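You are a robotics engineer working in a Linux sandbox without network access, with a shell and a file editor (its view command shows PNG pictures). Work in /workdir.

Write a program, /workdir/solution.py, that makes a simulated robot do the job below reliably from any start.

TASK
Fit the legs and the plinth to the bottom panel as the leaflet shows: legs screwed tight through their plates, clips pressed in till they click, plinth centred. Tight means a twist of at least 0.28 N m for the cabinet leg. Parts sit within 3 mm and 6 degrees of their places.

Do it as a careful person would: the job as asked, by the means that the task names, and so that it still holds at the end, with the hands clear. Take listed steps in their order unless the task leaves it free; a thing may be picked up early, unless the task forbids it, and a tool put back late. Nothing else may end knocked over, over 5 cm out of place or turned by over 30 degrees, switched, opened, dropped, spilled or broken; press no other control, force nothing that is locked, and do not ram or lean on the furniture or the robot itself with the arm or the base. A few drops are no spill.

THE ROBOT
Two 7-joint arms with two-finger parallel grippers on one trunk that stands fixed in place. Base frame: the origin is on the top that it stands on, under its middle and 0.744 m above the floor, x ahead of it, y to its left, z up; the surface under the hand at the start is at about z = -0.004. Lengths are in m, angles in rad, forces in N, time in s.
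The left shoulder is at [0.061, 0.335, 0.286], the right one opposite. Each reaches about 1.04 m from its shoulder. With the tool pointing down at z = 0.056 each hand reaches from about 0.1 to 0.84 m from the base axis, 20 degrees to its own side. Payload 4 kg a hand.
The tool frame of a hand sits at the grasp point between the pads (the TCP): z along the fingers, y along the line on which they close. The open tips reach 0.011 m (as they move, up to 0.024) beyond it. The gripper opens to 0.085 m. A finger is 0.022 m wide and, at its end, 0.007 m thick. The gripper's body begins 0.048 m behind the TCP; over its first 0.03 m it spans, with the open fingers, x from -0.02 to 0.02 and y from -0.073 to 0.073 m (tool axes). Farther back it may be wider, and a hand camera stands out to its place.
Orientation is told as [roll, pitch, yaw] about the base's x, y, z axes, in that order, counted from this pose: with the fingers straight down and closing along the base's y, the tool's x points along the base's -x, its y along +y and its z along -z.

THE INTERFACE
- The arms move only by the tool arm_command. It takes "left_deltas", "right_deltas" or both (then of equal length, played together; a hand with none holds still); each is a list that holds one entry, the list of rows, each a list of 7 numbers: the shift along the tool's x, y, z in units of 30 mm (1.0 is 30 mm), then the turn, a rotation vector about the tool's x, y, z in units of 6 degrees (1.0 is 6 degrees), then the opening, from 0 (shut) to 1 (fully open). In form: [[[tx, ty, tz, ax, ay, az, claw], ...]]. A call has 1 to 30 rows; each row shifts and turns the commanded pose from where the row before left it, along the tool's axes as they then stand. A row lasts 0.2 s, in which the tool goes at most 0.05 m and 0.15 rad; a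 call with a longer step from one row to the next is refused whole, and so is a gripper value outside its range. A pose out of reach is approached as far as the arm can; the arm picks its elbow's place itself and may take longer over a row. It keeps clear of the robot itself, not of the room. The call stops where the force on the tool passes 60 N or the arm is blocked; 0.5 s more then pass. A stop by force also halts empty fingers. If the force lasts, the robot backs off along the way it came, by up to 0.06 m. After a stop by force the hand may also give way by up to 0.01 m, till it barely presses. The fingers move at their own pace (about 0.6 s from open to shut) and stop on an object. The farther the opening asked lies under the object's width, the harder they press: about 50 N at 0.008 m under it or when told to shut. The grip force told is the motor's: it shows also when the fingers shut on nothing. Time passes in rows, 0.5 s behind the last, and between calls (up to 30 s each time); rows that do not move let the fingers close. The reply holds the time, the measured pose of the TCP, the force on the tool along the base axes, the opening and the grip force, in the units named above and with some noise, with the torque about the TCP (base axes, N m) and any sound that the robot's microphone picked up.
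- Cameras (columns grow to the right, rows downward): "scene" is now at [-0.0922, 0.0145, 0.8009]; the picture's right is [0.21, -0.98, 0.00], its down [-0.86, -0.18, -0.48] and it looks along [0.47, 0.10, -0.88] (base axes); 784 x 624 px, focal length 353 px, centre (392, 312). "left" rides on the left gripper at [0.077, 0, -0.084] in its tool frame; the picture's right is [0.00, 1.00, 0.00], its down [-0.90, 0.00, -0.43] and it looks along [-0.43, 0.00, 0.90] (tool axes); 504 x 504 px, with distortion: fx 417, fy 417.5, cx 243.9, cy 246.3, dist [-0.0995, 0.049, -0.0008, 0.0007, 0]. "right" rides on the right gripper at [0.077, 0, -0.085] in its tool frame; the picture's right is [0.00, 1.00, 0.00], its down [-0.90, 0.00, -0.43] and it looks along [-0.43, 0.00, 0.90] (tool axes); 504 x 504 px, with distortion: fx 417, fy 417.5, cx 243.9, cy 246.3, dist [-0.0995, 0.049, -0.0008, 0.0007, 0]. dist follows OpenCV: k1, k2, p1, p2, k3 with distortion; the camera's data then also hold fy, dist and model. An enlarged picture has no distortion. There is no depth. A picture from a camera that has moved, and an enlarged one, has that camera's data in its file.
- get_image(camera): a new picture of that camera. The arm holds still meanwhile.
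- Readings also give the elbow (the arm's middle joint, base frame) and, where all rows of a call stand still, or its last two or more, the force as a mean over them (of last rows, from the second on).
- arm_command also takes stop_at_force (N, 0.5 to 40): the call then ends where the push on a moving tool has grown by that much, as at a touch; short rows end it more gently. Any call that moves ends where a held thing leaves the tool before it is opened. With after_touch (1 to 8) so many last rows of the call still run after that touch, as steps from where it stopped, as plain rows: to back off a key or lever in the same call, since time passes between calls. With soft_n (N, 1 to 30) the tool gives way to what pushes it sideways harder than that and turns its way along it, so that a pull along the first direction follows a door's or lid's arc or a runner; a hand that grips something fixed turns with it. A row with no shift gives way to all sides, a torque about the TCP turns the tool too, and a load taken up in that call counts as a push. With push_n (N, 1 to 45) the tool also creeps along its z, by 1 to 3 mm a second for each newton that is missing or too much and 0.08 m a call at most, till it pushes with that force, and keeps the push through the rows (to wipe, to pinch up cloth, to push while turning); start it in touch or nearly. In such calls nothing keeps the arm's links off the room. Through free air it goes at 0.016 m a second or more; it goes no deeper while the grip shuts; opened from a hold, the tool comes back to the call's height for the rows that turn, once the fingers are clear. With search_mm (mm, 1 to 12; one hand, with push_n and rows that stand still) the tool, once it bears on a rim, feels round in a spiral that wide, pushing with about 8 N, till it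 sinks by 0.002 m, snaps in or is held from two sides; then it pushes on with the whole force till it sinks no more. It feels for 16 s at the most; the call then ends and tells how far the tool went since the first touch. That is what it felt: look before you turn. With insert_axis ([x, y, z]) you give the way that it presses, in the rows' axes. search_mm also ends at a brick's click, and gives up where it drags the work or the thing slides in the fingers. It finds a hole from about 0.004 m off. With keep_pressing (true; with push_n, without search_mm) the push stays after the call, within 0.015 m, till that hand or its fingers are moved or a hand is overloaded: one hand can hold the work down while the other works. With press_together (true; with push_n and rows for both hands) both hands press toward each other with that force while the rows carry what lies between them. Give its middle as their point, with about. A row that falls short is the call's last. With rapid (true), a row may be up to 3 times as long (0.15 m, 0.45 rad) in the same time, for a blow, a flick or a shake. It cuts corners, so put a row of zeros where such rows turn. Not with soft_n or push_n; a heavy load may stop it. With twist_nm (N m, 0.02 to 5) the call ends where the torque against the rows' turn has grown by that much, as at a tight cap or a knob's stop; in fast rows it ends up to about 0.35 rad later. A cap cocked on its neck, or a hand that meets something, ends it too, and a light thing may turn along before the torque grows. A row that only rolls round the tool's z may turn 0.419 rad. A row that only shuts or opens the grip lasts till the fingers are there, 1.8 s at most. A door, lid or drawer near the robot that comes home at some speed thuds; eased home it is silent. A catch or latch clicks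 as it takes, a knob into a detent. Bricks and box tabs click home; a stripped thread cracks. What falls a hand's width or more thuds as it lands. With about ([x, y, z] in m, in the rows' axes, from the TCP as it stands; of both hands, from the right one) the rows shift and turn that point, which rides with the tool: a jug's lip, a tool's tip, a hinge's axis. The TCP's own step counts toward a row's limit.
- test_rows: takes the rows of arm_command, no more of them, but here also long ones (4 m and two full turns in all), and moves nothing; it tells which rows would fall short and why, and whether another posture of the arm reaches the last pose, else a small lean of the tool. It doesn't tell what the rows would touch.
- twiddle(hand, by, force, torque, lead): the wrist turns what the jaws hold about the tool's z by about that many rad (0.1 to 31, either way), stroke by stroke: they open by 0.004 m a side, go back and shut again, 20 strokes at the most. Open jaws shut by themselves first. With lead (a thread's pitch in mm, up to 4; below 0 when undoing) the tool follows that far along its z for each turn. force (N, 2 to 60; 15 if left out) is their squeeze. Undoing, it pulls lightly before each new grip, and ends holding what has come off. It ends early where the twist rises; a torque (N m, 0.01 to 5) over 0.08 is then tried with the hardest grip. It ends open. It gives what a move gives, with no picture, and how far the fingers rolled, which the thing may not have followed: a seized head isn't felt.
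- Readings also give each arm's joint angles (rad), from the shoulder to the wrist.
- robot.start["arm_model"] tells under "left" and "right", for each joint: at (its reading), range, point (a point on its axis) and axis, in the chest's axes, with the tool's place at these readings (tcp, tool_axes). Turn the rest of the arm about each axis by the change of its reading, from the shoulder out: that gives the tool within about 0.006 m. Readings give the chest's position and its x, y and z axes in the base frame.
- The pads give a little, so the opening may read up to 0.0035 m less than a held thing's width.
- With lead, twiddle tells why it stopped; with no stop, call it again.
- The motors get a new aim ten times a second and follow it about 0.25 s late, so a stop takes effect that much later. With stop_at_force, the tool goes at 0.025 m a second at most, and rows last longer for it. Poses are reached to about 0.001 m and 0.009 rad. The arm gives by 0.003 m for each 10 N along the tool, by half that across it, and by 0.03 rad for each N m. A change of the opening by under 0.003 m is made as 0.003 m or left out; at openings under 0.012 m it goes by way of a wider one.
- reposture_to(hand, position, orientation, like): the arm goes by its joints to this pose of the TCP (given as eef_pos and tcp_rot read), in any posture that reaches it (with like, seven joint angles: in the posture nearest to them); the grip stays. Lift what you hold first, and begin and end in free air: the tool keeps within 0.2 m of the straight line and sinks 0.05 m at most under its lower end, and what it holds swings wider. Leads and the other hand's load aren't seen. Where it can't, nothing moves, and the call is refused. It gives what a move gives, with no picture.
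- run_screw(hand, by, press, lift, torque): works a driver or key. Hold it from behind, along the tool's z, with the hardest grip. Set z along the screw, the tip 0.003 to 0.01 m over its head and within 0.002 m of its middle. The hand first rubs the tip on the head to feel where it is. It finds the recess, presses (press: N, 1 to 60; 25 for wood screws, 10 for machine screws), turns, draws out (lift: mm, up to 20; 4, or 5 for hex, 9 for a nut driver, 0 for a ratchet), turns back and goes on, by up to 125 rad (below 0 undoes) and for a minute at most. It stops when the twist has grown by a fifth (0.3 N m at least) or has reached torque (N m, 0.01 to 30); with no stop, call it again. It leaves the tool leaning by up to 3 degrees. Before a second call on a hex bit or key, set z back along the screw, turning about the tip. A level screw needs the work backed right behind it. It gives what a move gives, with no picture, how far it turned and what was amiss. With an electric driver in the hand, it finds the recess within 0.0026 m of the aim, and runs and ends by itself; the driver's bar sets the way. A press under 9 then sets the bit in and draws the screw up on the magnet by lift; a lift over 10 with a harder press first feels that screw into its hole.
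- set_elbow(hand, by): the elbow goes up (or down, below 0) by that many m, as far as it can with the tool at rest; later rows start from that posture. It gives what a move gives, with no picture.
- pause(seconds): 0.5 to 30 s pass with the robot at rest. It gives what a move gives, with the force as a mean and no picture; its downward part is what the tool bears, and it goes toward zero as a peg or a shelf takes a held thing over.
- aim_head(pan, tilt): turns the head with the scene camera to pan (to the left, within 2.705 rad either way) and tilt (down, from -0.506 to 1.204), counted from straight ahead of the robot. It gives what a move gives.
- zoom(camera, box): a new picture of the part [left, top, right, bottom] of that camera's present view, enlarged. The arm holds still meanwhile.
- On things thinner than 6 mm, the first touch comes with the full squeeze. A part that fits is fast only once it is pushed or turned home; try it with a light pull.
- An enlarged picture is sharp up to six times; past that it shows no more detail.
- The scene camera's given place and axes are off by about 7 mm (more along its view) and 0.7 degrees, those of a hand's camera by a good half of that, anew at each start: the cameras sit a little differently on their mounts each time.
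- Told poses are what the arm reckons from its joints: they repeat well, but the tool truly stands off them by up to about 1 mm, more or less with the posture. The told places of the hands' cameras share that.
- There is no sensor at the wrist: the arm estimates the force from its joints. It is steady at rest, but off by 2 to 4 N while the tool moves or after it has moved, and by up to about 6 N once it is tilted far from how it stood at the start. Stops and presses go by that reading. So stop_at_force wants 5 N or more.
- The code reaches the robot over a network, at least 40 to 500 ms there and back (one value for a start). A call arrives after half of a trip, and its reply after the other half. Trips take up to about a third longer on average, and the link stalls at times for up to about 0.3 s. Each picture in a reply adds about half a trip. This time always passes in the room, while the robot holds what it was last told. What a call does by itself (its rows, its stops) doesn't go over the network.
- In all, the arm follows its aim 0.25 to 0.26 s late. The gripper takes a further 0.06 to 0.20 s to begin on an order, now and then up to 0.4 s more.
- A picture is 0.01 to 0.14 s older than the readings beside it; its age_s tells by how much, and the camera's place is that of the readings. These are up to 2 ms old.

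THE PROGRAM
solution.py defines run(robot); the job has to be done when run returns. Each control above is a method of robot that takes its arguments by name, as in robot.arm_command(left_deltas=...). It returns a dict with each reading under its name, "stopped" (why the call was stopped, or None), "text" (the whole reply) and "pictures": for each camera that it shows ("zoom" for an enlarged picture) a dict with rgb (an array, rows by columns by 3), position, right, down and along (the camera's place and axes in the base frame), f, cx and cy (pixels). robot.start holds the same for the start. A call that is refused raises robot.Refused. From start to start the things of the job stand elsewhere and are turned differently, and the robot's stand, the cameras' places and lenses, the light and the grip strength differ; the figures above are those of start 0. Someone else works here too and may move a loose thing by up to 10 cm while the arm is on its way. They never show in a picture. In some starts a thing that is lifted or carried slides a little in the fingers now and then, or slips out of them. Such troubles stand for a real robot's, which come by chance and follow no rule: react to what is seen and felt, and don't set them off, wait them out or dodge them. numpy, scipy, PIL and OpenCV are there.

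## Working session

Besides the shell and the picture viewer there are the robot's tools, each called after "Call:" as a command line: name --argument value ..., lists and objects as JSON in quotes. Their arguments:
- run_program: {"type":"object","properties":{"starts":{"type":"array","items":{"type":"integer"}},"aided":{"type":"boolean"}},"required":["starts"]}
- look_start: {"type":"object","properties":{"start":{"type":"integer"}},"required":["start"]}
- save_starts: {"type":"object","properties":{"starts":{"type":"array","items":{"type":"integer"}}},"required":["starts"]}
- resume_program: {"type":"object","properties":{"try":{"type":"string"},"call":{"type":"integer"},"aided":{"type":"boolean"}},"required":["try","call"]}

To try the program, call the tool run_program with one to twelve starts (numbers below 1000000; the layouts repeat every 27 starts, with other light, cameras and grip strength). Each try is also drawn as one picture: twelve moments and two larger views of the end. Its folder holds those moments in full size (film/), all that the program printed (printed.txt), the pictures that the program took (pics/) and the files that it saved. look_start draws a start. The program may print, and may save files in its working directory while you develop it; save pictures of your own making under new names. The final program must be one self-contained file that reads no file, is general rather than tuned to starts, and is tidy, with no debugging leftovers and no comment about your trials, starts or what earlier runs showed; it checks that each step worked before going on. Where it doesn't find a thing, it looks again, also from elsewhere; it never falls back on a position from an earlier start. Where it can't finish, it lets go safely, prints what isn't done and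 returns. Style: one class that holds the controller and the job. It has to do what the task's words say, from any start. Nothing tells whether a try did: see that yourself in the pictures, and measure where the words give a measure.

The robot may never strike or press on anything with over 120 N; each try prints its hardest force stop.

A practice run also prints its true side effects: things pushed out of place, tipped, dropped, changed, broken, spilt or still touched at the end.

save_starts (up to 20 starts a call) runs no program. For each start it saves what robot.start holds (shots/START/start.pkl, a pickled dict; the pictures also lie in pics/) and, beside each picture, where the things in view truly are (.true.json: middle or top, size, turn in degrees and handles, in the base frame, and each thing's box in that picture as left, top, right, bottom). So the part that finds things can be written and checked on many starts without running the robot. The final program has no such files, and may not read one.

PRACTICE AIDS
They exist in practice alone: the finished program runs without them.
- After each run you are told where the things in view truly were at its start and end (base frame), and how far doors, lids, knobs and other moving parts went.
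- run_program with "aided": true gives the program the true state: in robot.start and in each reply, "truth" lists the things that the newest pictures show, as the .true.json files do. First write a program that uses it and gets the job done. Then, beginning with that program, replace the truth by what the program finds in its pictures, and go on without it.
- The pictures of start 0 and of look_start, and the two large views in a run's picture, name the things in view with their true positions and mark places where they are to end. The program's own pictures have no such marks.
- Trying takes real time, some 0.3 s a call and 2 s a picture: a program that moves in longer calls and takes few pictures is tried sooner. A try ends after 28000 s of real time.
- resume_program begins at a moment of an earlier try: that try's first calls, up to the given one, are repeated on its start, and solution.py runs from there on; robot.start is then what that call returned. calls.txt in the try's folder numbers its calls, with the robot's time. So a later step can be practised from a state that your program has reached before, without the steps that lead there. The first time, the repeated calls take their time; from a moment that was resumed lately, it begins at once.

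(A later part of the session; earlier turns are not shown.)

View /workdir/tmp/a.png

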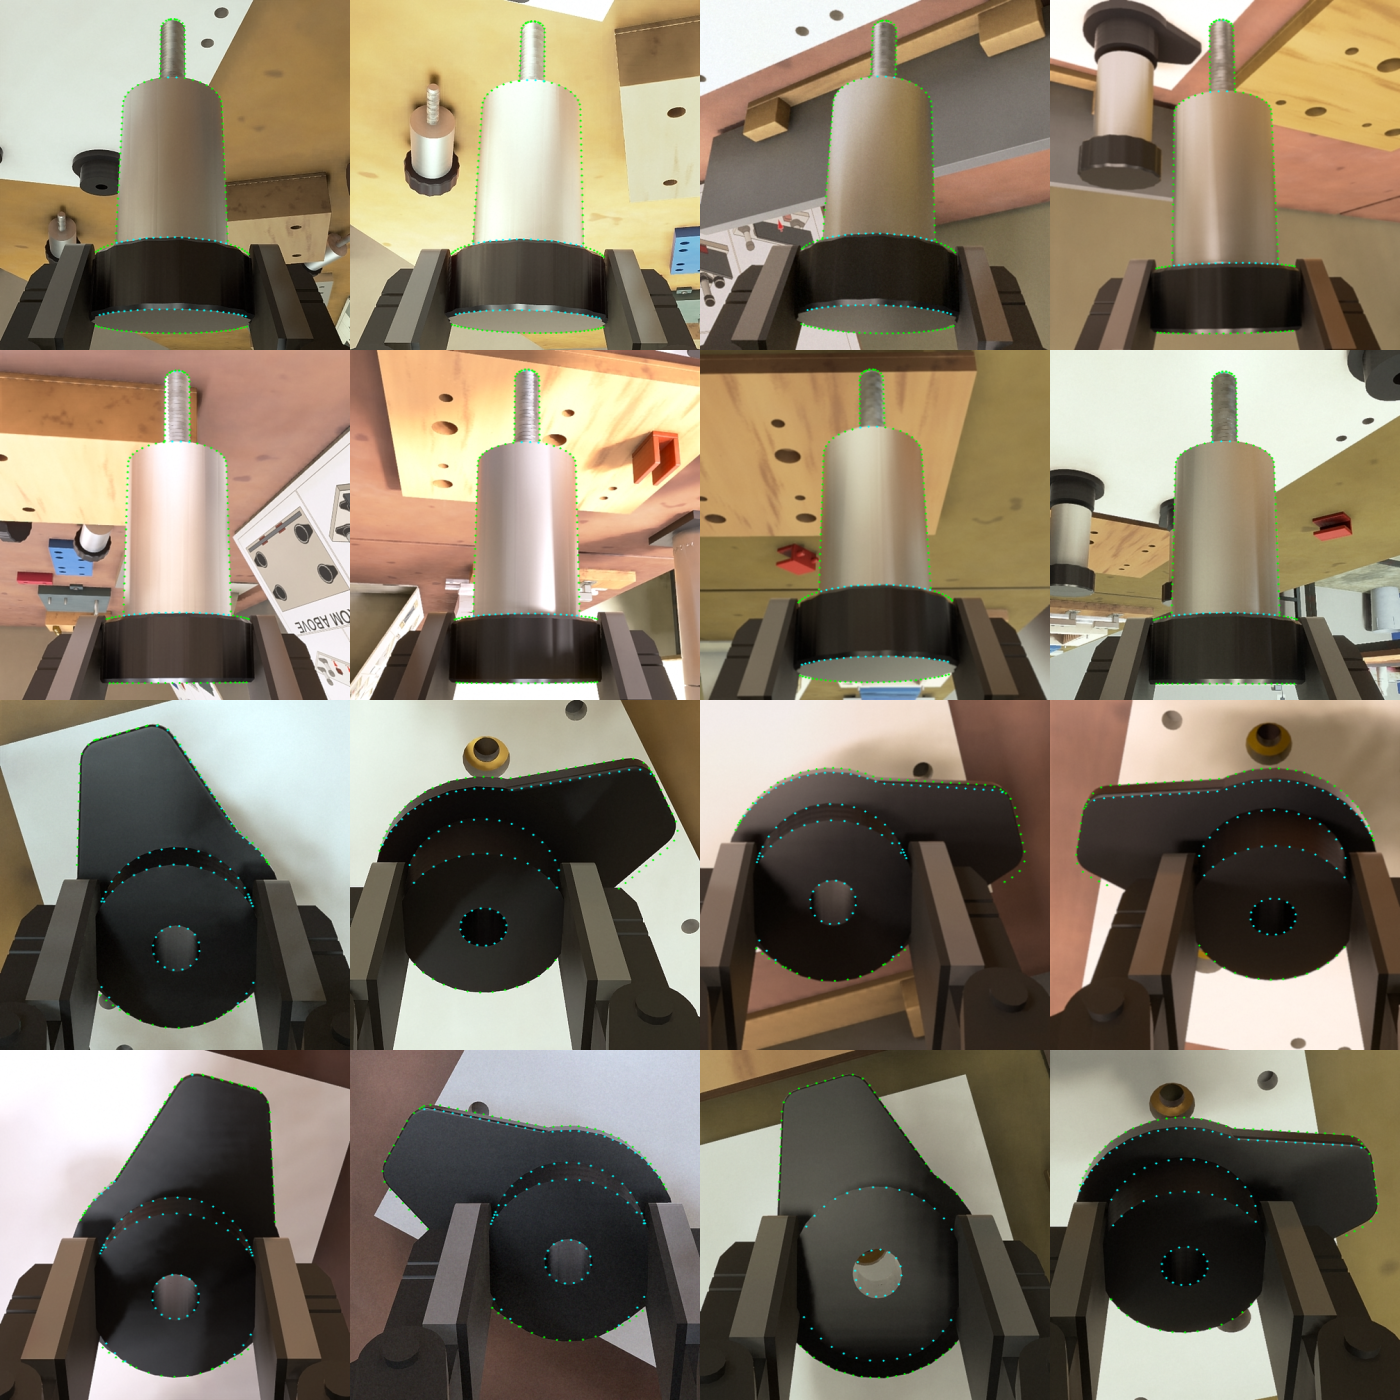

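```bash
cd /workdir && ls && wc -l src/* dev/*.py && cat build.sh && cat src/n_job.py
```

```text
__pycache__
build.sh
dev
pics
runs
shots
solution.py
src
start0
tmp
tools_montage.py
tr.sh
    65 src/a_geom.py
   119 src/b_shapes.py
   165 src/c_vision.py
   164 src/d_room.py
   104 src/e_arm.py
   248 src/f_find.py
    57 src/g_grasps.py
   356 src/m_robot.py
   530 src/n_job.py
    57 dev/base0.py
    30 dev/e1.py
    40 dev/e2.py
    14 dev/e3.py
    12 dev/e4.py
    32 dev/e5.py
    18 dev/e6.py
    34 dev/e7.py
    14 dev/e8.py
    19 dev/e9.py
     2 dev/full.py
   103 dev/lib.py
    10 dev/mont.py
    12 dev/moved.py
    14 dev/ortho0.py
    16 dev/sub.py
    12 dev/t1.py
    15 dev/t10.py
    19 dev/t11.py
    10 dev/t12.py
    31 dev/t13.py
     8 dev/t14.py
    13 dev/t15.py
     7 dev/t16.py
     7 dev/t17.py
    10 dev/t18.py
    17 dev/t19.py
    22 dev/t2.py
    18 dev/t20.py
    14 dev/t3.py
    10 dev/t4.py
    11 dev/t5.py
    16 dev/t6.py
    12 dev/t7.py
    14 dev/t8.py
     9 dev/t9.py
    54 dev/trace.py
    17 dev/truthmap.py
    11 dev/v.py
  2592 total
#!/bin/bash
# usage: build.sh [extra dev files...]
cd /workdir; cat src/*.py "$@" > solution.py; python3 -m py_compile solution.py

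    # ------------------------------------------------------------ what lies where

    def loose(self, kind):
        return [thing for thing in self.things if thing.kind == kind and thing.seat is None]

    def seated(self, kind):
        return [thing for thing in self.things if thing.kind == kind and thing.seat is not None]

    def free_seats(self, kind):
        taken = [place_of(thing.seat) for thing in self.seated(kind)]
        return np.array([seat for seat in SEATS[kind] if all(length(place_of(seat) - at) > 0.04 for at in taken)])

    def forget(self, thing):
        self.things = [other for other in self.things if other is not thing]

    def move_panel(self, pose):
        self.panel.pose, self.top = pose, pose[2, 3] - 0.016
        for thing in self.things:
            if thing.seat is not None:
                thing.pose = pose @ thing.seat

    def take_stock(self):
        """Survey the bench: the big things, the height of everything else, and the small parts."""
        start = self.first["scene"]
        scans = list(self.survey(back_project(start, start.centre, 0), 0.62, 0.52))
        views = [view for scan in scans for view in scan]
        points = np.vstack([scan_points(scan, self.bench) for scan in scans])
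        self.panel = find_board("panel", np.eye(4), views, points, self.bench, np.median(points[:, 2]) - 0.003, [])
        self.things = [self.panel]
        self.move_panel(face_panel(self.panel.pose, views))
        for kind, tilts in (("plinth", [0]), ("plate holder", [0]), ("leg holder", [0, np.pi / 2])):
            thing = max((find_board(kind, lying, views, points, self.bench, self.top, self.things)
                         for lying in turn(X, tilts)), key=lambda thing: thing.merit)
            if thing.merit > 0.55:
                self.things.append(thing)
        self.things += [make_thing("rest", plinth.pose) for plinth in self.loose("plinth")]
        self.heights = height_map(points - self.top * Z, self.bench, self.things)
        for scan in scans:
            self.note_parts(scan)
        self.heights = height_map(points - self.top * Z, self.bench, self.things)

    def note_parts(self, views):
        """Add the small parts that a scan shows; of two in one place the better fit stays."""
        middles = cells_round(-9 * (X + Y), 9 * (X + Y))[1]
        depth, along = middles @ self.bench.way[:2], (middles - self.panel.pose[:2, 3]) @ self.bench.along[:2]
        outside = (depth < self.bench.front + 0.01) | (depth > self.bench.back - 0.02) | (np.abs(along) > 0.7)
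        known = [thing for thing in self.things if thing.kind not in RESTING or thing.merit > 0.75]
        for part in find_parts(views, known, np.maximum(self.heights, 0.01 * outside), self.top):
            if abs((middle(part) - middle(self.panel)) @ self.bench.along) > 0.56:
                part.merit *= 0.7
            if part.merit < 0.75 and any(length(middle(part) - spot) < 0.025 for spot in self.mirages):
                continue
            rivals = [thing for thing in self.things if thing.kind in RESTING and length(middle(thing) - middle(part)) < 0.028]
            if all(rival.merit < part.merit and rival.seat is None for rival in rivals):
                for rival in rivals:
                    self.forget(rival)
                self.things.append(part)

    def without_others(self, views, thing):
        """The views, blind where the other parts hide the thing."""
        others = [other for other in self.things if other is not thing and other.kind in SEATS and other.merit > 0.75]
        others += [make_thing(held.kind, self.tool(hand) @ held.pose) for hand, held in self.held.items() if held]
        views = [SimpleNamespace(**{**vars(view), "blind": view.blind.copy()}) for view in views]
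        for view, other in itertools.product(views, others):
            eye = place_of(view.pose)
            if thing is self.panel or length(middle(other) - eye) < length(middle(thing) - eye):
                view.blind |= silhouette(view, SHAPES[other.kind], other.pose, 0.002)
        return views

    def inspect(self, part):
        """Look at a loose part from close by. If it is no longer there, look round and raise."""
        self.map_obstacles()
        if part.kind == "plinth":
            views = self.scan(middle(part), 0.36)
            pose, share = fit_pose(SHAPES["plinth"], part.pose, views, (6, 4, 3, 2, 1.5, 1), slack_in(part.pose, *LEVEL))
            seen = make_thing("plinth", pose, share, share)
        else:
            views = self.scan(middle(part), 0.25)
            seen = polish(max(part_near((part.kind,), middle(part), views, self.top, 6), fit_part(part.kind, part.pose, views),
                              key=lambda thing: thing.merit), views)
        log('seen', seen.kind, show(seen.pose), '%.2f %.2f' % (seen.share, seen.merit), 'moved', (middle(seen) - middle(part)) * 1e3)
        if seen.share < 0.33 or seen.merit < 0.55:
            self.forget(part)
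            self.mirages.append(middle(part))
            self.note_parts(self.scan(middle(part), 0.42))
            raise RuntimeError(f"the {part.kind} is not where it was")
        pose = rolled_level(seen.pose) if part.kind == "leg" else seen.pose
        sunk = self.top - apply(pose, SHAPES[part.kind].corners)[:, 2].min()
        part.pose, part.merit = shift(sunk * (sunk > -0.0025) * Z) @ pose, max(seen.merit, 0.8)
        for other in self.loose(part.kind):
            if other is not part and length(middle(other) - middle(part)) < 0.018:
                self.forget(other)
        self.note_parts(views)

    def search(self, kind):
        """Go over the bench again, from lower down, till a part of that kind turns up."""
        self.map_obstacles()
        for views in self.survey(middle(self.panel), 0.66, 0.42):
            self.note_parts(views)
            if any(part.merit > 0.7 for part in self.loose(kind)):
                return
        if not self.loose(kind):
            raise RuntimeError(f"no further {kind} is to be seen")

    def locate_panel(self, views, slack=SLIDING):
        guess = self.panel.pose
        pose, self.panel.share = fit_pose(SHAPES["panel"], guess, self.without_others(views, self.panel),
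                                          (6, 4, 3, 2, 1.2, 0.8, 0.8), slack_in(guess, *slack))
        log('panel', show(inverse(guess) @ pose), '%.2f' % self.panel.share)
        if self.panel.share < PANEL_SHARE:
            raise RuntimeError("the panel is not where it was")
        self.move_panel(pose)

    def view_panel(self):
        """Scan the panel and measure where it lies, seeking it from higher up if it has been moved."""
        self.map_obstacles()
        views = self.scan(middle(self.panel) + 0.03 * Z, 0.36)
        try:
            self.locate_panel(views, LEVEL)
        except RuntimeError:
            views = self.scan(middle(self.panel), 0.55)
            found = find_board("panel", np.eye(4), views, scan_points(views, self.bench), self.bench, self.top, [])
            self.move_panel(max(found.pose @ turn(Z, [0, np.pi]), key=lambda pose: pose[:3, 0] @ self.panel.pose[:3, 0]))
            self.map_obstacles()
            views = self.scan(middle(self.panel) + 0.03 * Z, 0.36)
            self.locate_panel(views, LEVEL)
        return views

    def review(self, kind):
        """See that the parts of a kind stand in their seats; any that does not counts as loose again."""
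        views = self.view_panel()
        for part in self.seated(kind):
            pose, share = fit_pose(SHAPES[kind], part.pose, self.without_others(views, part), (4, 3, 2, 1.5, 1, 1),
                                   slack_in(part.pose, *SLIDING))
            off = inverse(part.pose) @ pose
            log('review', kind, show(off), '%.2f' % share)
            if share < 0.25 or length(place_of(off)) > 0.006:
                part.seat, part.fast = None, False
            elif kind == "plinth":
                part.pose, part.seat = pose, part.seat @ off
        if len(self.free_seats(kind)):
            raise RuntimeError(f"a {kind} is not in its seat")

    # ------------------------------------------------------------ planning grasps

    def grasp_costs(self, hand, poses, grasps, allowed=True, play=0.007):
        """For each part pose (..., 4, 4) and each grasp: its cost, and the posture that hovers over it."""
        tools = poses[..., None, :, :] @ grasps.pose
        costs, postures = np.full(tools.shape[:-2], np.inf), np.zeros(tools.shape[:-2] + (7,))
        gap = np.full(costs.shape, -1.0)
        near = length(place_of(tools, -0.31 * Z) - self.arm[hand].points[1])
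        fine = allowed & (tools[..., 2, 2] < -0.3) & (np.abs(tools[..., 2, 1]) < 0.53) & (near < 0.74) & (near > 0.23)
        for width in np.unique(grasps.width):
            some = fine & (grasps.width == width)
            if some.any():
                balls = np.vstack([hand_balls(width + 2 * play), hand_balls(width)[FINGER_TIPS]])
                balls[:, 3] += 0.004 * (balls[:, 3] > 0.01)
                gap[some] = self.hand_gap(balls, tools[some])
        fine = gap > 0
        if fine.any():
            paths = np.stack([lifted(tools[fine], HOVER), tools[fine]], 1)
            postures[fine], costs[fine] = self.best_posture(hand, paths, None)
        return costs + 250 * (0.005 - gap).clip(0) + 2 * np.abs(tools[..., 2, 1]), postures

    def effort(self, hand, postures):
        return 0.15 * np.abs(postures - self.posture(hand)).max(-1)

    def staging_poses(self, part):
        """Poses in which the part could be laid down on free places of the bench."""
        spots = grid(0.7, 1.0, 0, step=0.02) + 0.4 * X
        depth = spots @ self.bench.way
        spots = spots[(depth > self.bench.front + 0.12) & (depth < self.bench.back - 0.12) & (length(spots) > 0.17)]
        room = np.minimum(self.field[cell_of(spots)][:, 0] * 1e-3, self.field[cell_of(spots)][:, 12] * 6e-4)
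        reach = np.array([(np.abs(length(spots - arm.points[0] * [1, 1, 0]) - 0.48) - 0.1).clip(0) for arm in self.arm.values()])
        chosen = []
        for strain in (reach.max(0), reach.max(0), reach[0], reach[1]):
            score = room.clip(0, 0.1) - 0.3 * strain - 0.02 * length(spots - place_of(self.panel.pose)) - (room < 0.055)
            for spot in chosen:
                score -= length(spots - spot) < 0.12
            chosen.append(spots[score.argmax()])
        shape, poses = SHAPES[part.kind], []
        for lying in RESTING[part.kind][:2 if part.kind == "clip" else 1]:
            lying = lying @ shift(-middle_of(shape))
            lying = shift((self.top - apply(lying, shape.corners)[:, 2].min()) * Z) @ lying
            poses += [shift(spot) @ turn(Z, yaw) @ lying for spot in chosen for yaw in np.arange(12) * np.pi / 6]
        return np.array(poses)

    def plan(self, part):
        """The next move of a part toward a free seat: straight there, or to a place where it is gripped anew."""
        self.map_obstacles(part)
        grasps, ways, seats = GRASPS[part.kind], SAME_WAYS[part.kind], self.free_seats(part.kind)
        goals = self.panel.pose @ seats

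        def table(poses, allowed, play):
            costs, postures = zip(*(self.grasp_costs(hand, poses[:, None] @ ways, grasps, allowed, play) for hand in HANDS))
            return np.stack(costs, 1), np.stack(postures, 1)

        wide, narrow = (table(part.pose[None], True, play) for play in (0.007, 0.0025))
        tight = narrow[0][0] + 1 < wide[0][0]
        over = np.where(tight[..., None], narrow[1][0], wide[1][0])
        picks = np.where(tight, narrow[0][0] + 1, wide[0][0]) + grasps.cost + list(map(self.effort, HANDS, over))
        places, above = table(goals, grasps.final, 0.003)
        if (picks.min(1) + places.min((0, 2))).min() > 6 and part.kind != "plinth":
            stages = self.staging_poses(part)
            costs, postures = table(stages, True, 0.007)
            handle = costs.min(2)
            rest = (handle + places.min((0, 2)) + grasps.cost).min((1, 2)) + 4
            rest = np.minimum(rest, (handle + (handle + rest[:, None, None]).min(0) + grasps.cost).min((1, 2)) + 4)
            goals, above = np.vstack([goals, stages]), np.vstack([above, postures])
            places = np.vstack([places, costs + rest[:, None, None, None]])
        rough = picks.min(1) + places.min(2)
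        if rough.min() == np.inf:
            raise RuntimeError(f"no way to take the {part.kind} to a seat")
        options = []
        for goal, h, g in zip(*np.unravel_index(np.argsort(rough, axis=None)[:60], rough.shape)):
            costs = (picks[h, :, g][:, None] + places[goal, h, :, g]
                     + 0.2 * np.abs(over[h, :, g][:, None] - above[goal, h, :, g]).max(-1))
            i, k = np.unravel_index(costs.argmin(), costs.shape)
            options.append(SimpleNamespace(
                cost=costs.min(), hand=HANDS[h], grasp=grasps.pose[g], width=grasps.width[g], same=ways[i],
                play=0.0025 if tight[h, i, g] else 0.007, over=over[h, i, g], goal=goals[goal] @ ways[k],
                above=above[goal, h, k, g], seat=seats[goal] @ ways[k] if goal < len(seats) else None))
        return min(options, key=lambda option: option.cost)

    def plan_touch(self, part, grasps, play):
        """The easiest of the grasps on a part that stays where it is."""
        self.map_obstacles(part)
        ways, options = SAME_WAYS[part.kind], []
        for hand in HANDS:
            costs, over = self.grasp_costs(hand, part.pose @ ways, grasps, True, play)
            costs += grasps.cost + self.effort(hand, over)
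            i, g = np.unravel_index(costs.argmin(), costs.shape)
            options.append(SimpleNamespace(cost=costs[i, g], hand=hand, grasp=grasps.pose[g], width=grasps.width[g],
                                           same=ways[i], play=play, over=over[i, g]))
< truncated lines 302-308 >
...."""
        ways, grasps, holds = SAME_WAYS["leg"], GRASPS["leg"], {hand: [] for hand in HANDS}
        balls = hand_balls(grasps.width[0] + 0.014)
        for other in self.seated("leg"):
            self.map_obstacles(other)
            for hand in HANDS if other is not leg else ():
                costs, over = self.grasp_costs(hand, other.pose @ ways, grasps, grasps.width == grasps.width[0])
                holds[hand] += [SimpleNamespace(cost=costs[i, g] + self.effort(hand, over[i, g]), hand=hand, part=other,
                                                grasp=grasps.pose[g], width=grasps.width[g], same=ways[i], play=0.007,
                                                over=over[i, g]) for i, g in np.argwhere(costs < 4)]
        self.map_obstacles(leg)
        options = []
        for hand, arc in itertools.product(HANDS, (1.2, 0.8, 0.45)):
            helps = holds[other_hand(hand)]
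            if not helps:
                continue
            helper = self.moving_balls(other_hand(hand), np.array([hold.over for hold in helps]), balls[balls[:, 3] > 0.01])
            helper = np.concatenate([helper, helper - [0, 0, HOVER, 0]], 1)
            middles = (leg.pose @ ways[:, None] @ TWISTS.pose).reshape(-1, 4, 4)
            swings = leg.pose @ turn(Z, arc * np.array([0, 0.5, 1, 0.5, 0, -0.5, -1])) @ inverse(leg.pose)
            paths = np.concatenate([lifted(middles, HOVER)[:, None], swings @ middles[:, None]], 1)
            over, costs = self.best_posture(hand, paths, None)
            gaps = self.hand_gap(balls, paths.reshape(-1, 4, 4)).reshape(len(paths), -1).min(1)
            costs += np.where(gaps > 0.008, 0, np.inf) + np.tile(TWISTS.cost, len(ways)) + 1.5 / arc + self.effort(hand, over)
            for k in np.argsort(costs)[:min(np.isfinite(costs).sum(), 40)]:
                if options and costs[k] > min(option[0] for option in options):
                    break
                postures = solve_posture(self.arm[hand], np.repeat(paths[k], 3, 0), np.tile([-0.3, 0, 0.3], len(paths[k])))[0]
                swept = np.vstack([*link_balls(forward(self.arm[hand], np.vstack([postures, over[k]]))[0]),
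                                   *carried_balls(balls[balls[:, 3] > 0.01], paths[k])])
                apart = ball_gap(helper, swept)
                total = np.array([hold.cost for hold in helps]) + np.where(apart > 0.025, 25 * (0.08 - apart).clip(0), np.inf)
                i, g = divmod(k, len(TWISTS.cost))
                stroke = SimpleNamespace(hand=hand, grasp=TWISTS.pose[g], width=TWISTS.width[g], same=ways[i], play=0.007,
                                         over=over[k], arc=arc)
                options.append((costs[k] + total.min(), stroke, helps[total.argmin()]))
        self.map_obstacles()
        cost, stroke, hold = min(options, key=lambda option: option[0], default=(np.inf, None, None))
        if cost == np.inf:
            raise RuntimeError("no way to hold the panel and turn the leg")
        log('twist %.1f' % cost, stroke.hand, stroke.arc, show(stroke.grasp @ FINGERS_DOWN), 'hold', show(hold.grasp @ FINGERS_DOWN), length(middle(hold.part) - middle(leg)))
        return stroke, hold

    # ------------------------------------------------------------ picking and placing

    def reach_for(self, part, plan):
        """From the hover, see that the part is still there and lower the open fingers round it."""
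        hand, shape, expected = plan.hand, SHAPES[part.kind], part.pose @ plan.same
        self.grip(hand, plan.width + 2 * plan.play)
        views = [self.look(hand, apply(expected, shape.corners))]
        for height in (0.035, 0):
            pose, share = fit_pose(shape, expected, self.without_others(views, part), (3, 2, 1.5, 1, 1, 1),
                                   slack_in(expected, *SLIDING))
            log('before grasp', show(inverse(expected) @ pose), '%.2f' % share)
            if share < 0.45 - 0.07 * min(part.tries, 4):
                self.panel.share *= part.seat is None
                raise RuntimeError(f"the {part.kind} has been moved")
            if height:
                self.glide(hand, lifted(pose @ plan.grasp, height))
                views.append(self.look(hand, apply(pose, shape.corners)))
        goal = pose @ plan.grasp
        if self.line(hand, goal, 0.004, stop_at_force=9) and length(place_of(goal) - place_of(self.tool(hand))) > 0.004:
            raise RuntimeError(f"the fingers met something beside the {part.kind}")

    def take_hold(self, plan):
        self.grip(plan.hand, 0)
        if abs(self.gap(plan.hand) - plan.width) > 0.005:
            raise RuntimeError("the fingers did not close on the part")

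    def pick(self, part, plan):
        hand = plan.hand
        self.map_obstacles()
        self.go(hand, plan.over)
        self.reach_for(part, plan)
        self.take_hold(plan)
        self.forget(part)
        part.pose, part.home = inverse(plan.grasp), (plan.over, self.tool(hand))
        self.held[hand] = part
        self.glide(hand, shift(0.08 * Z) @ self.tool(hand), 0.02)
        self.see_held(hand)

    def see_held(self, hand):
        """Measure how the part lies in the fingers; it may have slid or swivelled between the pads."""
        held, shape = self.held[hand], SHAPES[self.held[hand].kind]
        if self.gap(hand) < 0.004:
            raise RuntimeError(f"the {held.kind} has slipped out")
        view = self.look(hand, apply(self.tool(hand) @ held.pose, shape.corners))

        def fit(guess):
            return fit_pose(shape, guess, [view], (3, 2, 1.5, 1, 0.7, 0.5, 0.5), slack_in(guess, *NEARLY))

        pose, share = fit(view.tool @ held.pose)
        log('in hand', show(inverse(view.tool @ held.pose) @ pose), '%.2f' % share)
        held.pose = inverse(view.tool) @ pose

    def insert(self, plan):
        """Lower the held part into its seat. Where it meets the rim, lift it and try a little aside."""
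        hand, held = plan.hand, self.held[plan.hand]
        self.map_obstacles()
        self.go(hand, plan.above)
        self.see_held(hand)
        if held.kind == "plinth":
            self.glide(hand, shift(0.03 * self.panel.pose[:3, 1] + 0.03 * Z) @ self.tool(hand))
        self.locate_panel([self.look(hand)])
        clicks, over = self.clicks, shift((DEPTH[held.kind] + 0.005) * Z)
        for miss in MISSES[held.kind]:
            seat = self.panel.pose @ plan.seat
            goal = seat @ miss @ inverse(held.pose)
            self.glide(hand, over @ goal, 0.015)
            self.glide(hand, over @ goal)
            self.line(hand, shift((PROUD[held.kind] - 0.003) * Z) @ goal, 0.0015, stop_at_force=7)
            log('SHORT', (place_of(self.tool(hand)) - place_of(goal)) * 1e3)
            self.see_held(hand)
            off = inverse(seat) @ self.tool(hand) @ held.pose
            log('off', show(off))
            if off[2, 3] < PROUD[held.kind] + 0.33 * DEPTH[held.kind] and off[2, 2] > np.cos(0.08):
                self.release(hand)
                held.seat, held.fast, held.tries = shift(PROUD[held.kind] * Z) @ plan.seat, self.clicks > clicks, 0
                self.move_panel(self.panel.pose)
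                return
            self.glide(hand, shift((over[2, 3] - off[2, 3]) * Z) @ self.tool(hand), 0.01)
            self.see_held(hand)
        raise RuntimeError(f"the {held.kind} does not go in")

    def set_down(self, hand, above, goal):
        self.map_obstacles()
        self.go(hand, above)
        self.glide(hand, shift(0.02 * Z) @ goal, 0.015)
        self.line(hand, shift(-0.001 * Z) @ goal, 0.002, stop_at_force=6)
        self.release(hand)

    def release(self, hand):
        self.grip(hand, self.gap(hand) + 0.007)
        held, self.held[hand] = self.held[hand], None
        if held:
            held.pose = self.tool(hand) @ held.pose
            self.things.append(held)
        self.glide(hand, lifted(self.tool(hand), HOVER), 0.02)

    def move_part(self, kind):
        """Take a part of the kind one move nearer to a seat."""
        if not self.loose(kind):
            self.search(kind)
        part = max(self.loose(kind), key=lambda part: min(part.merit, 0.9) - 0.1 * part.tries)
        part.tries += 1
        self.inspect(part)
        plan = self.plan(part)
        log('plan', plan.hand, '%.1f' % plan.cost, show(plan.grasp @ FINGERS_DOWN), 'stage' if plan.seat is None else '')
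        self.pick(part, plan)
        if plan.seat is None:
            self.set_down(plan.hand, plan.above, plan.goal @ inverse(part.pose))
        else:
            self.insert(plan)

    # ------------------------------------------------------------ making fast

    def tighten(self, leg):
        """Screw the leg in, stroke by stroke, while the other hand keeps the panel from turning."""
        stroke, hold = self.plan_tightening(leg)
        hand = stroke.hand
        self.make_room(hold.hand, np.vstack(self.moving_balls(hand, stroke.over[None], self.load_balls(hand))))
        self.go(hand, stroke.over)
        if not self.travel(hold.hand, hold.over):
            raise RuntimeError(f"no clear way for the {hold.hand} arm")
        self.reach_for(hold.part, hold)
        self.take_hold(hold)
        self.reach_for(leg, stroke)

        def screw(angle, pace, **options):
            count = int(abs(angle) / pace) + 1
            step = inverse(stroke.grasp) @ shift(-0.0006 * angle / count * Z) @ turn(Z, -angle / count) @ stroke.grasp
            return self.play(hand, [step] * count, **options)

        def turned():
            return -turn_of(self.tool(hand) @ inverse(start))[2]

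        start, total, stops = self.tool(hand), 0, 0
        while stops < 2 and total < 27:
            screw(-stroke.arc - turned(), 0.14)
            self.take_hold(stroke)
            screw(0.06, 0.04)
            stopped = screw(stroke.arc - turned(), 0.14 if total + 2 * stroke.arc < 17.5 else 0.05, twist_nm=0.5)
            total += turned() + stroke.arc
            stops = (stops + 1 if turned() + stroke.arc < 0.6 else 1) if stopped else 0
            log('stroke', total, stops, self.state[hand + '_wrist_torque'], (place_of(self.tool(hand)) - place_of(start)) * 1e3, self.force(hand), self.force(hold.hand), self.posture(hand))
            self.grip(hand, stroke.width + 2 * stroke.play)
        screw(-turned(), 0.14)
        view = self.look(hand, apply(leg.pose, SHAPES["leg"].corners))
        guess = shift(-0.002 * Z) @ start @ inverse(stroke.grasp)
        pose, share = fit_pose(SHAPES["leg"], guess, [view], (4, 3, 2, 1.5, 1, 0.7, 0.5), slack_in(guess, *LEVEL))
        log('leg at', show(inverse(leg.pose) @ pose), share)
        self.glide(hand, lifted(self.tool(hand), HOVER))
        self.release(hold.hand)
        leg.seat, leg.fast = shift(-PROUD["leg"] * Z) @ leg.seat, True
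        self.locate_panel([self.look(hand), self.look(hold.hand)])

    def press(self, clip):
        """Press the clip with the shut fingers' tips, harder and harder, till it clicks."""
        plan = self.plan_touch(clip, PRESSES, 0)
        hand, clicks = plan.hand, self.clicks
        self.go(hand, plan.over)
        self.reach_for(clip, plan)
        bias = self.force(hand)[2]
        self.line(hand, shift(-0.007 * Z) @ self.tool(hand), 0.0015, stop_at_force=6)
        down = shift(-0.0012 * self.tool(hand)[2, :3])
        for _ in range(7):
            if self.clicks == clicks and self.force(hand)[2] - bias < 42:
                self.play(hand, [down] * 2)
        clip.fast = self.clicks > clicks
        self.glide(hand, shift(HOVER * Z) @ self.tool(hand), 0.02)
        if not clip.fast:
            clip.seat = None
            raise RuntimeError("the clip did not click")

    def centre(self, plinth):
        """Slide the plinth along in its clips till it is centred."""
        for _ in range(3):
            if abs(plinth.seat[0, 3]) < 0.0012:
                break
            plan = self.plan_touch(plinth, GRASPS["plinth"], 0.005)
            self.go(plan.hand, plan.over)
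            self.reach_for(plinth, plan)
            self.take_hold(plan)
            along = shift(-plinth.seat[0, 3] * self.panel.pose[:3, 0])
            self.glide(plan.hand, shift(0.003 * Z) @ along @ self.tool(plan.hand), 0.002)
            self.line(plan.hand, shift(-0.006 * Z) @ self.tool(plan.hand), 0.0015, stop_at_force=7)
            self.release(plan.hand)
            plinth.seat = shift(-plinth.seat[0, 3] * X) @ plinth.seat
            self.review("plinth")
        plinth.fast = abs(plinth.seat[0, 3]) < 0.0025

    # ------------------------------------------------------------ the whole job

    def begin(self):
        for hand in HANDS:
            self.calibrate(hand)
        self.find_wall()
        for hand in HANDS:
            self.glide(hand, shift(max(0.36 - self.tool(hand)[2, 3], 0) * Z) @ self.tool(hand))
        self.take_stock()
        self.view_panel()

    def undone(self):
        """The kinds of parts, in the leaflet's order, that are not all fast yet."""
        return [kind for kind, seats in SEATS.items() if sum(part.fast for part in self.seated(kind)) < len(seats)]

    def advance(self, kind):
        """Do the next thing that the leaflet's step for that kind still needs."""
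        if len(self.free_seats(kind)):
            self.move_part(kind)
            if not len(self.free_seats(kind)):
                self.review(kind)
            return
        part = min((part for part in self.seated(kind) if not part.fast), key=lambda part: part.tries)
        part.tries += 1
        if kind == "plate":
            part.fast = True
        else:
            {"leg": self.tighten, "clip": self.press, "plinth": self.centre}[kind](part)

    def recover(self):
        """After a mishap: put back what is still held, lift the hands, and find the panel if it is in doubt."""
        for hand in HANDS:
            held = self.held[hand]
            if held and self.gap(hand) > 0.004:
                self.glide(hand, shift(0.05 * Z) @ self.tool(hand), 0.02)
                self.set_down(hand, *held.home)
            elif held or self.tool(hand)[2, 3] < self.top + 0.15:
                self.release(hand)
                if held:
                    held.pose = shift((self.top + 0.015 - middle(held)[2]) * Z) @ held.pose
        if self.panel.share < PANEL_SHARE:
            self.view_panel()

    def work(self):
        mishaps, troubled = 0, False
        for _ in range(90):
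            if mishaps > 20 or not self.undone():
                break
            try:
                if troubled:
                    self.recover()
                checkpoint(self, self.undone()[0])
                troubled = False
                self.advance(self.undone()[0])
            except RuntimeError as error:
                print(f"Trying again: {error}")
                mishaps, troubled = mishaps + 1, True
        print("Not done: " + ", ".join(self.undone()) if self.undone() else "All parts are fitted.")
```

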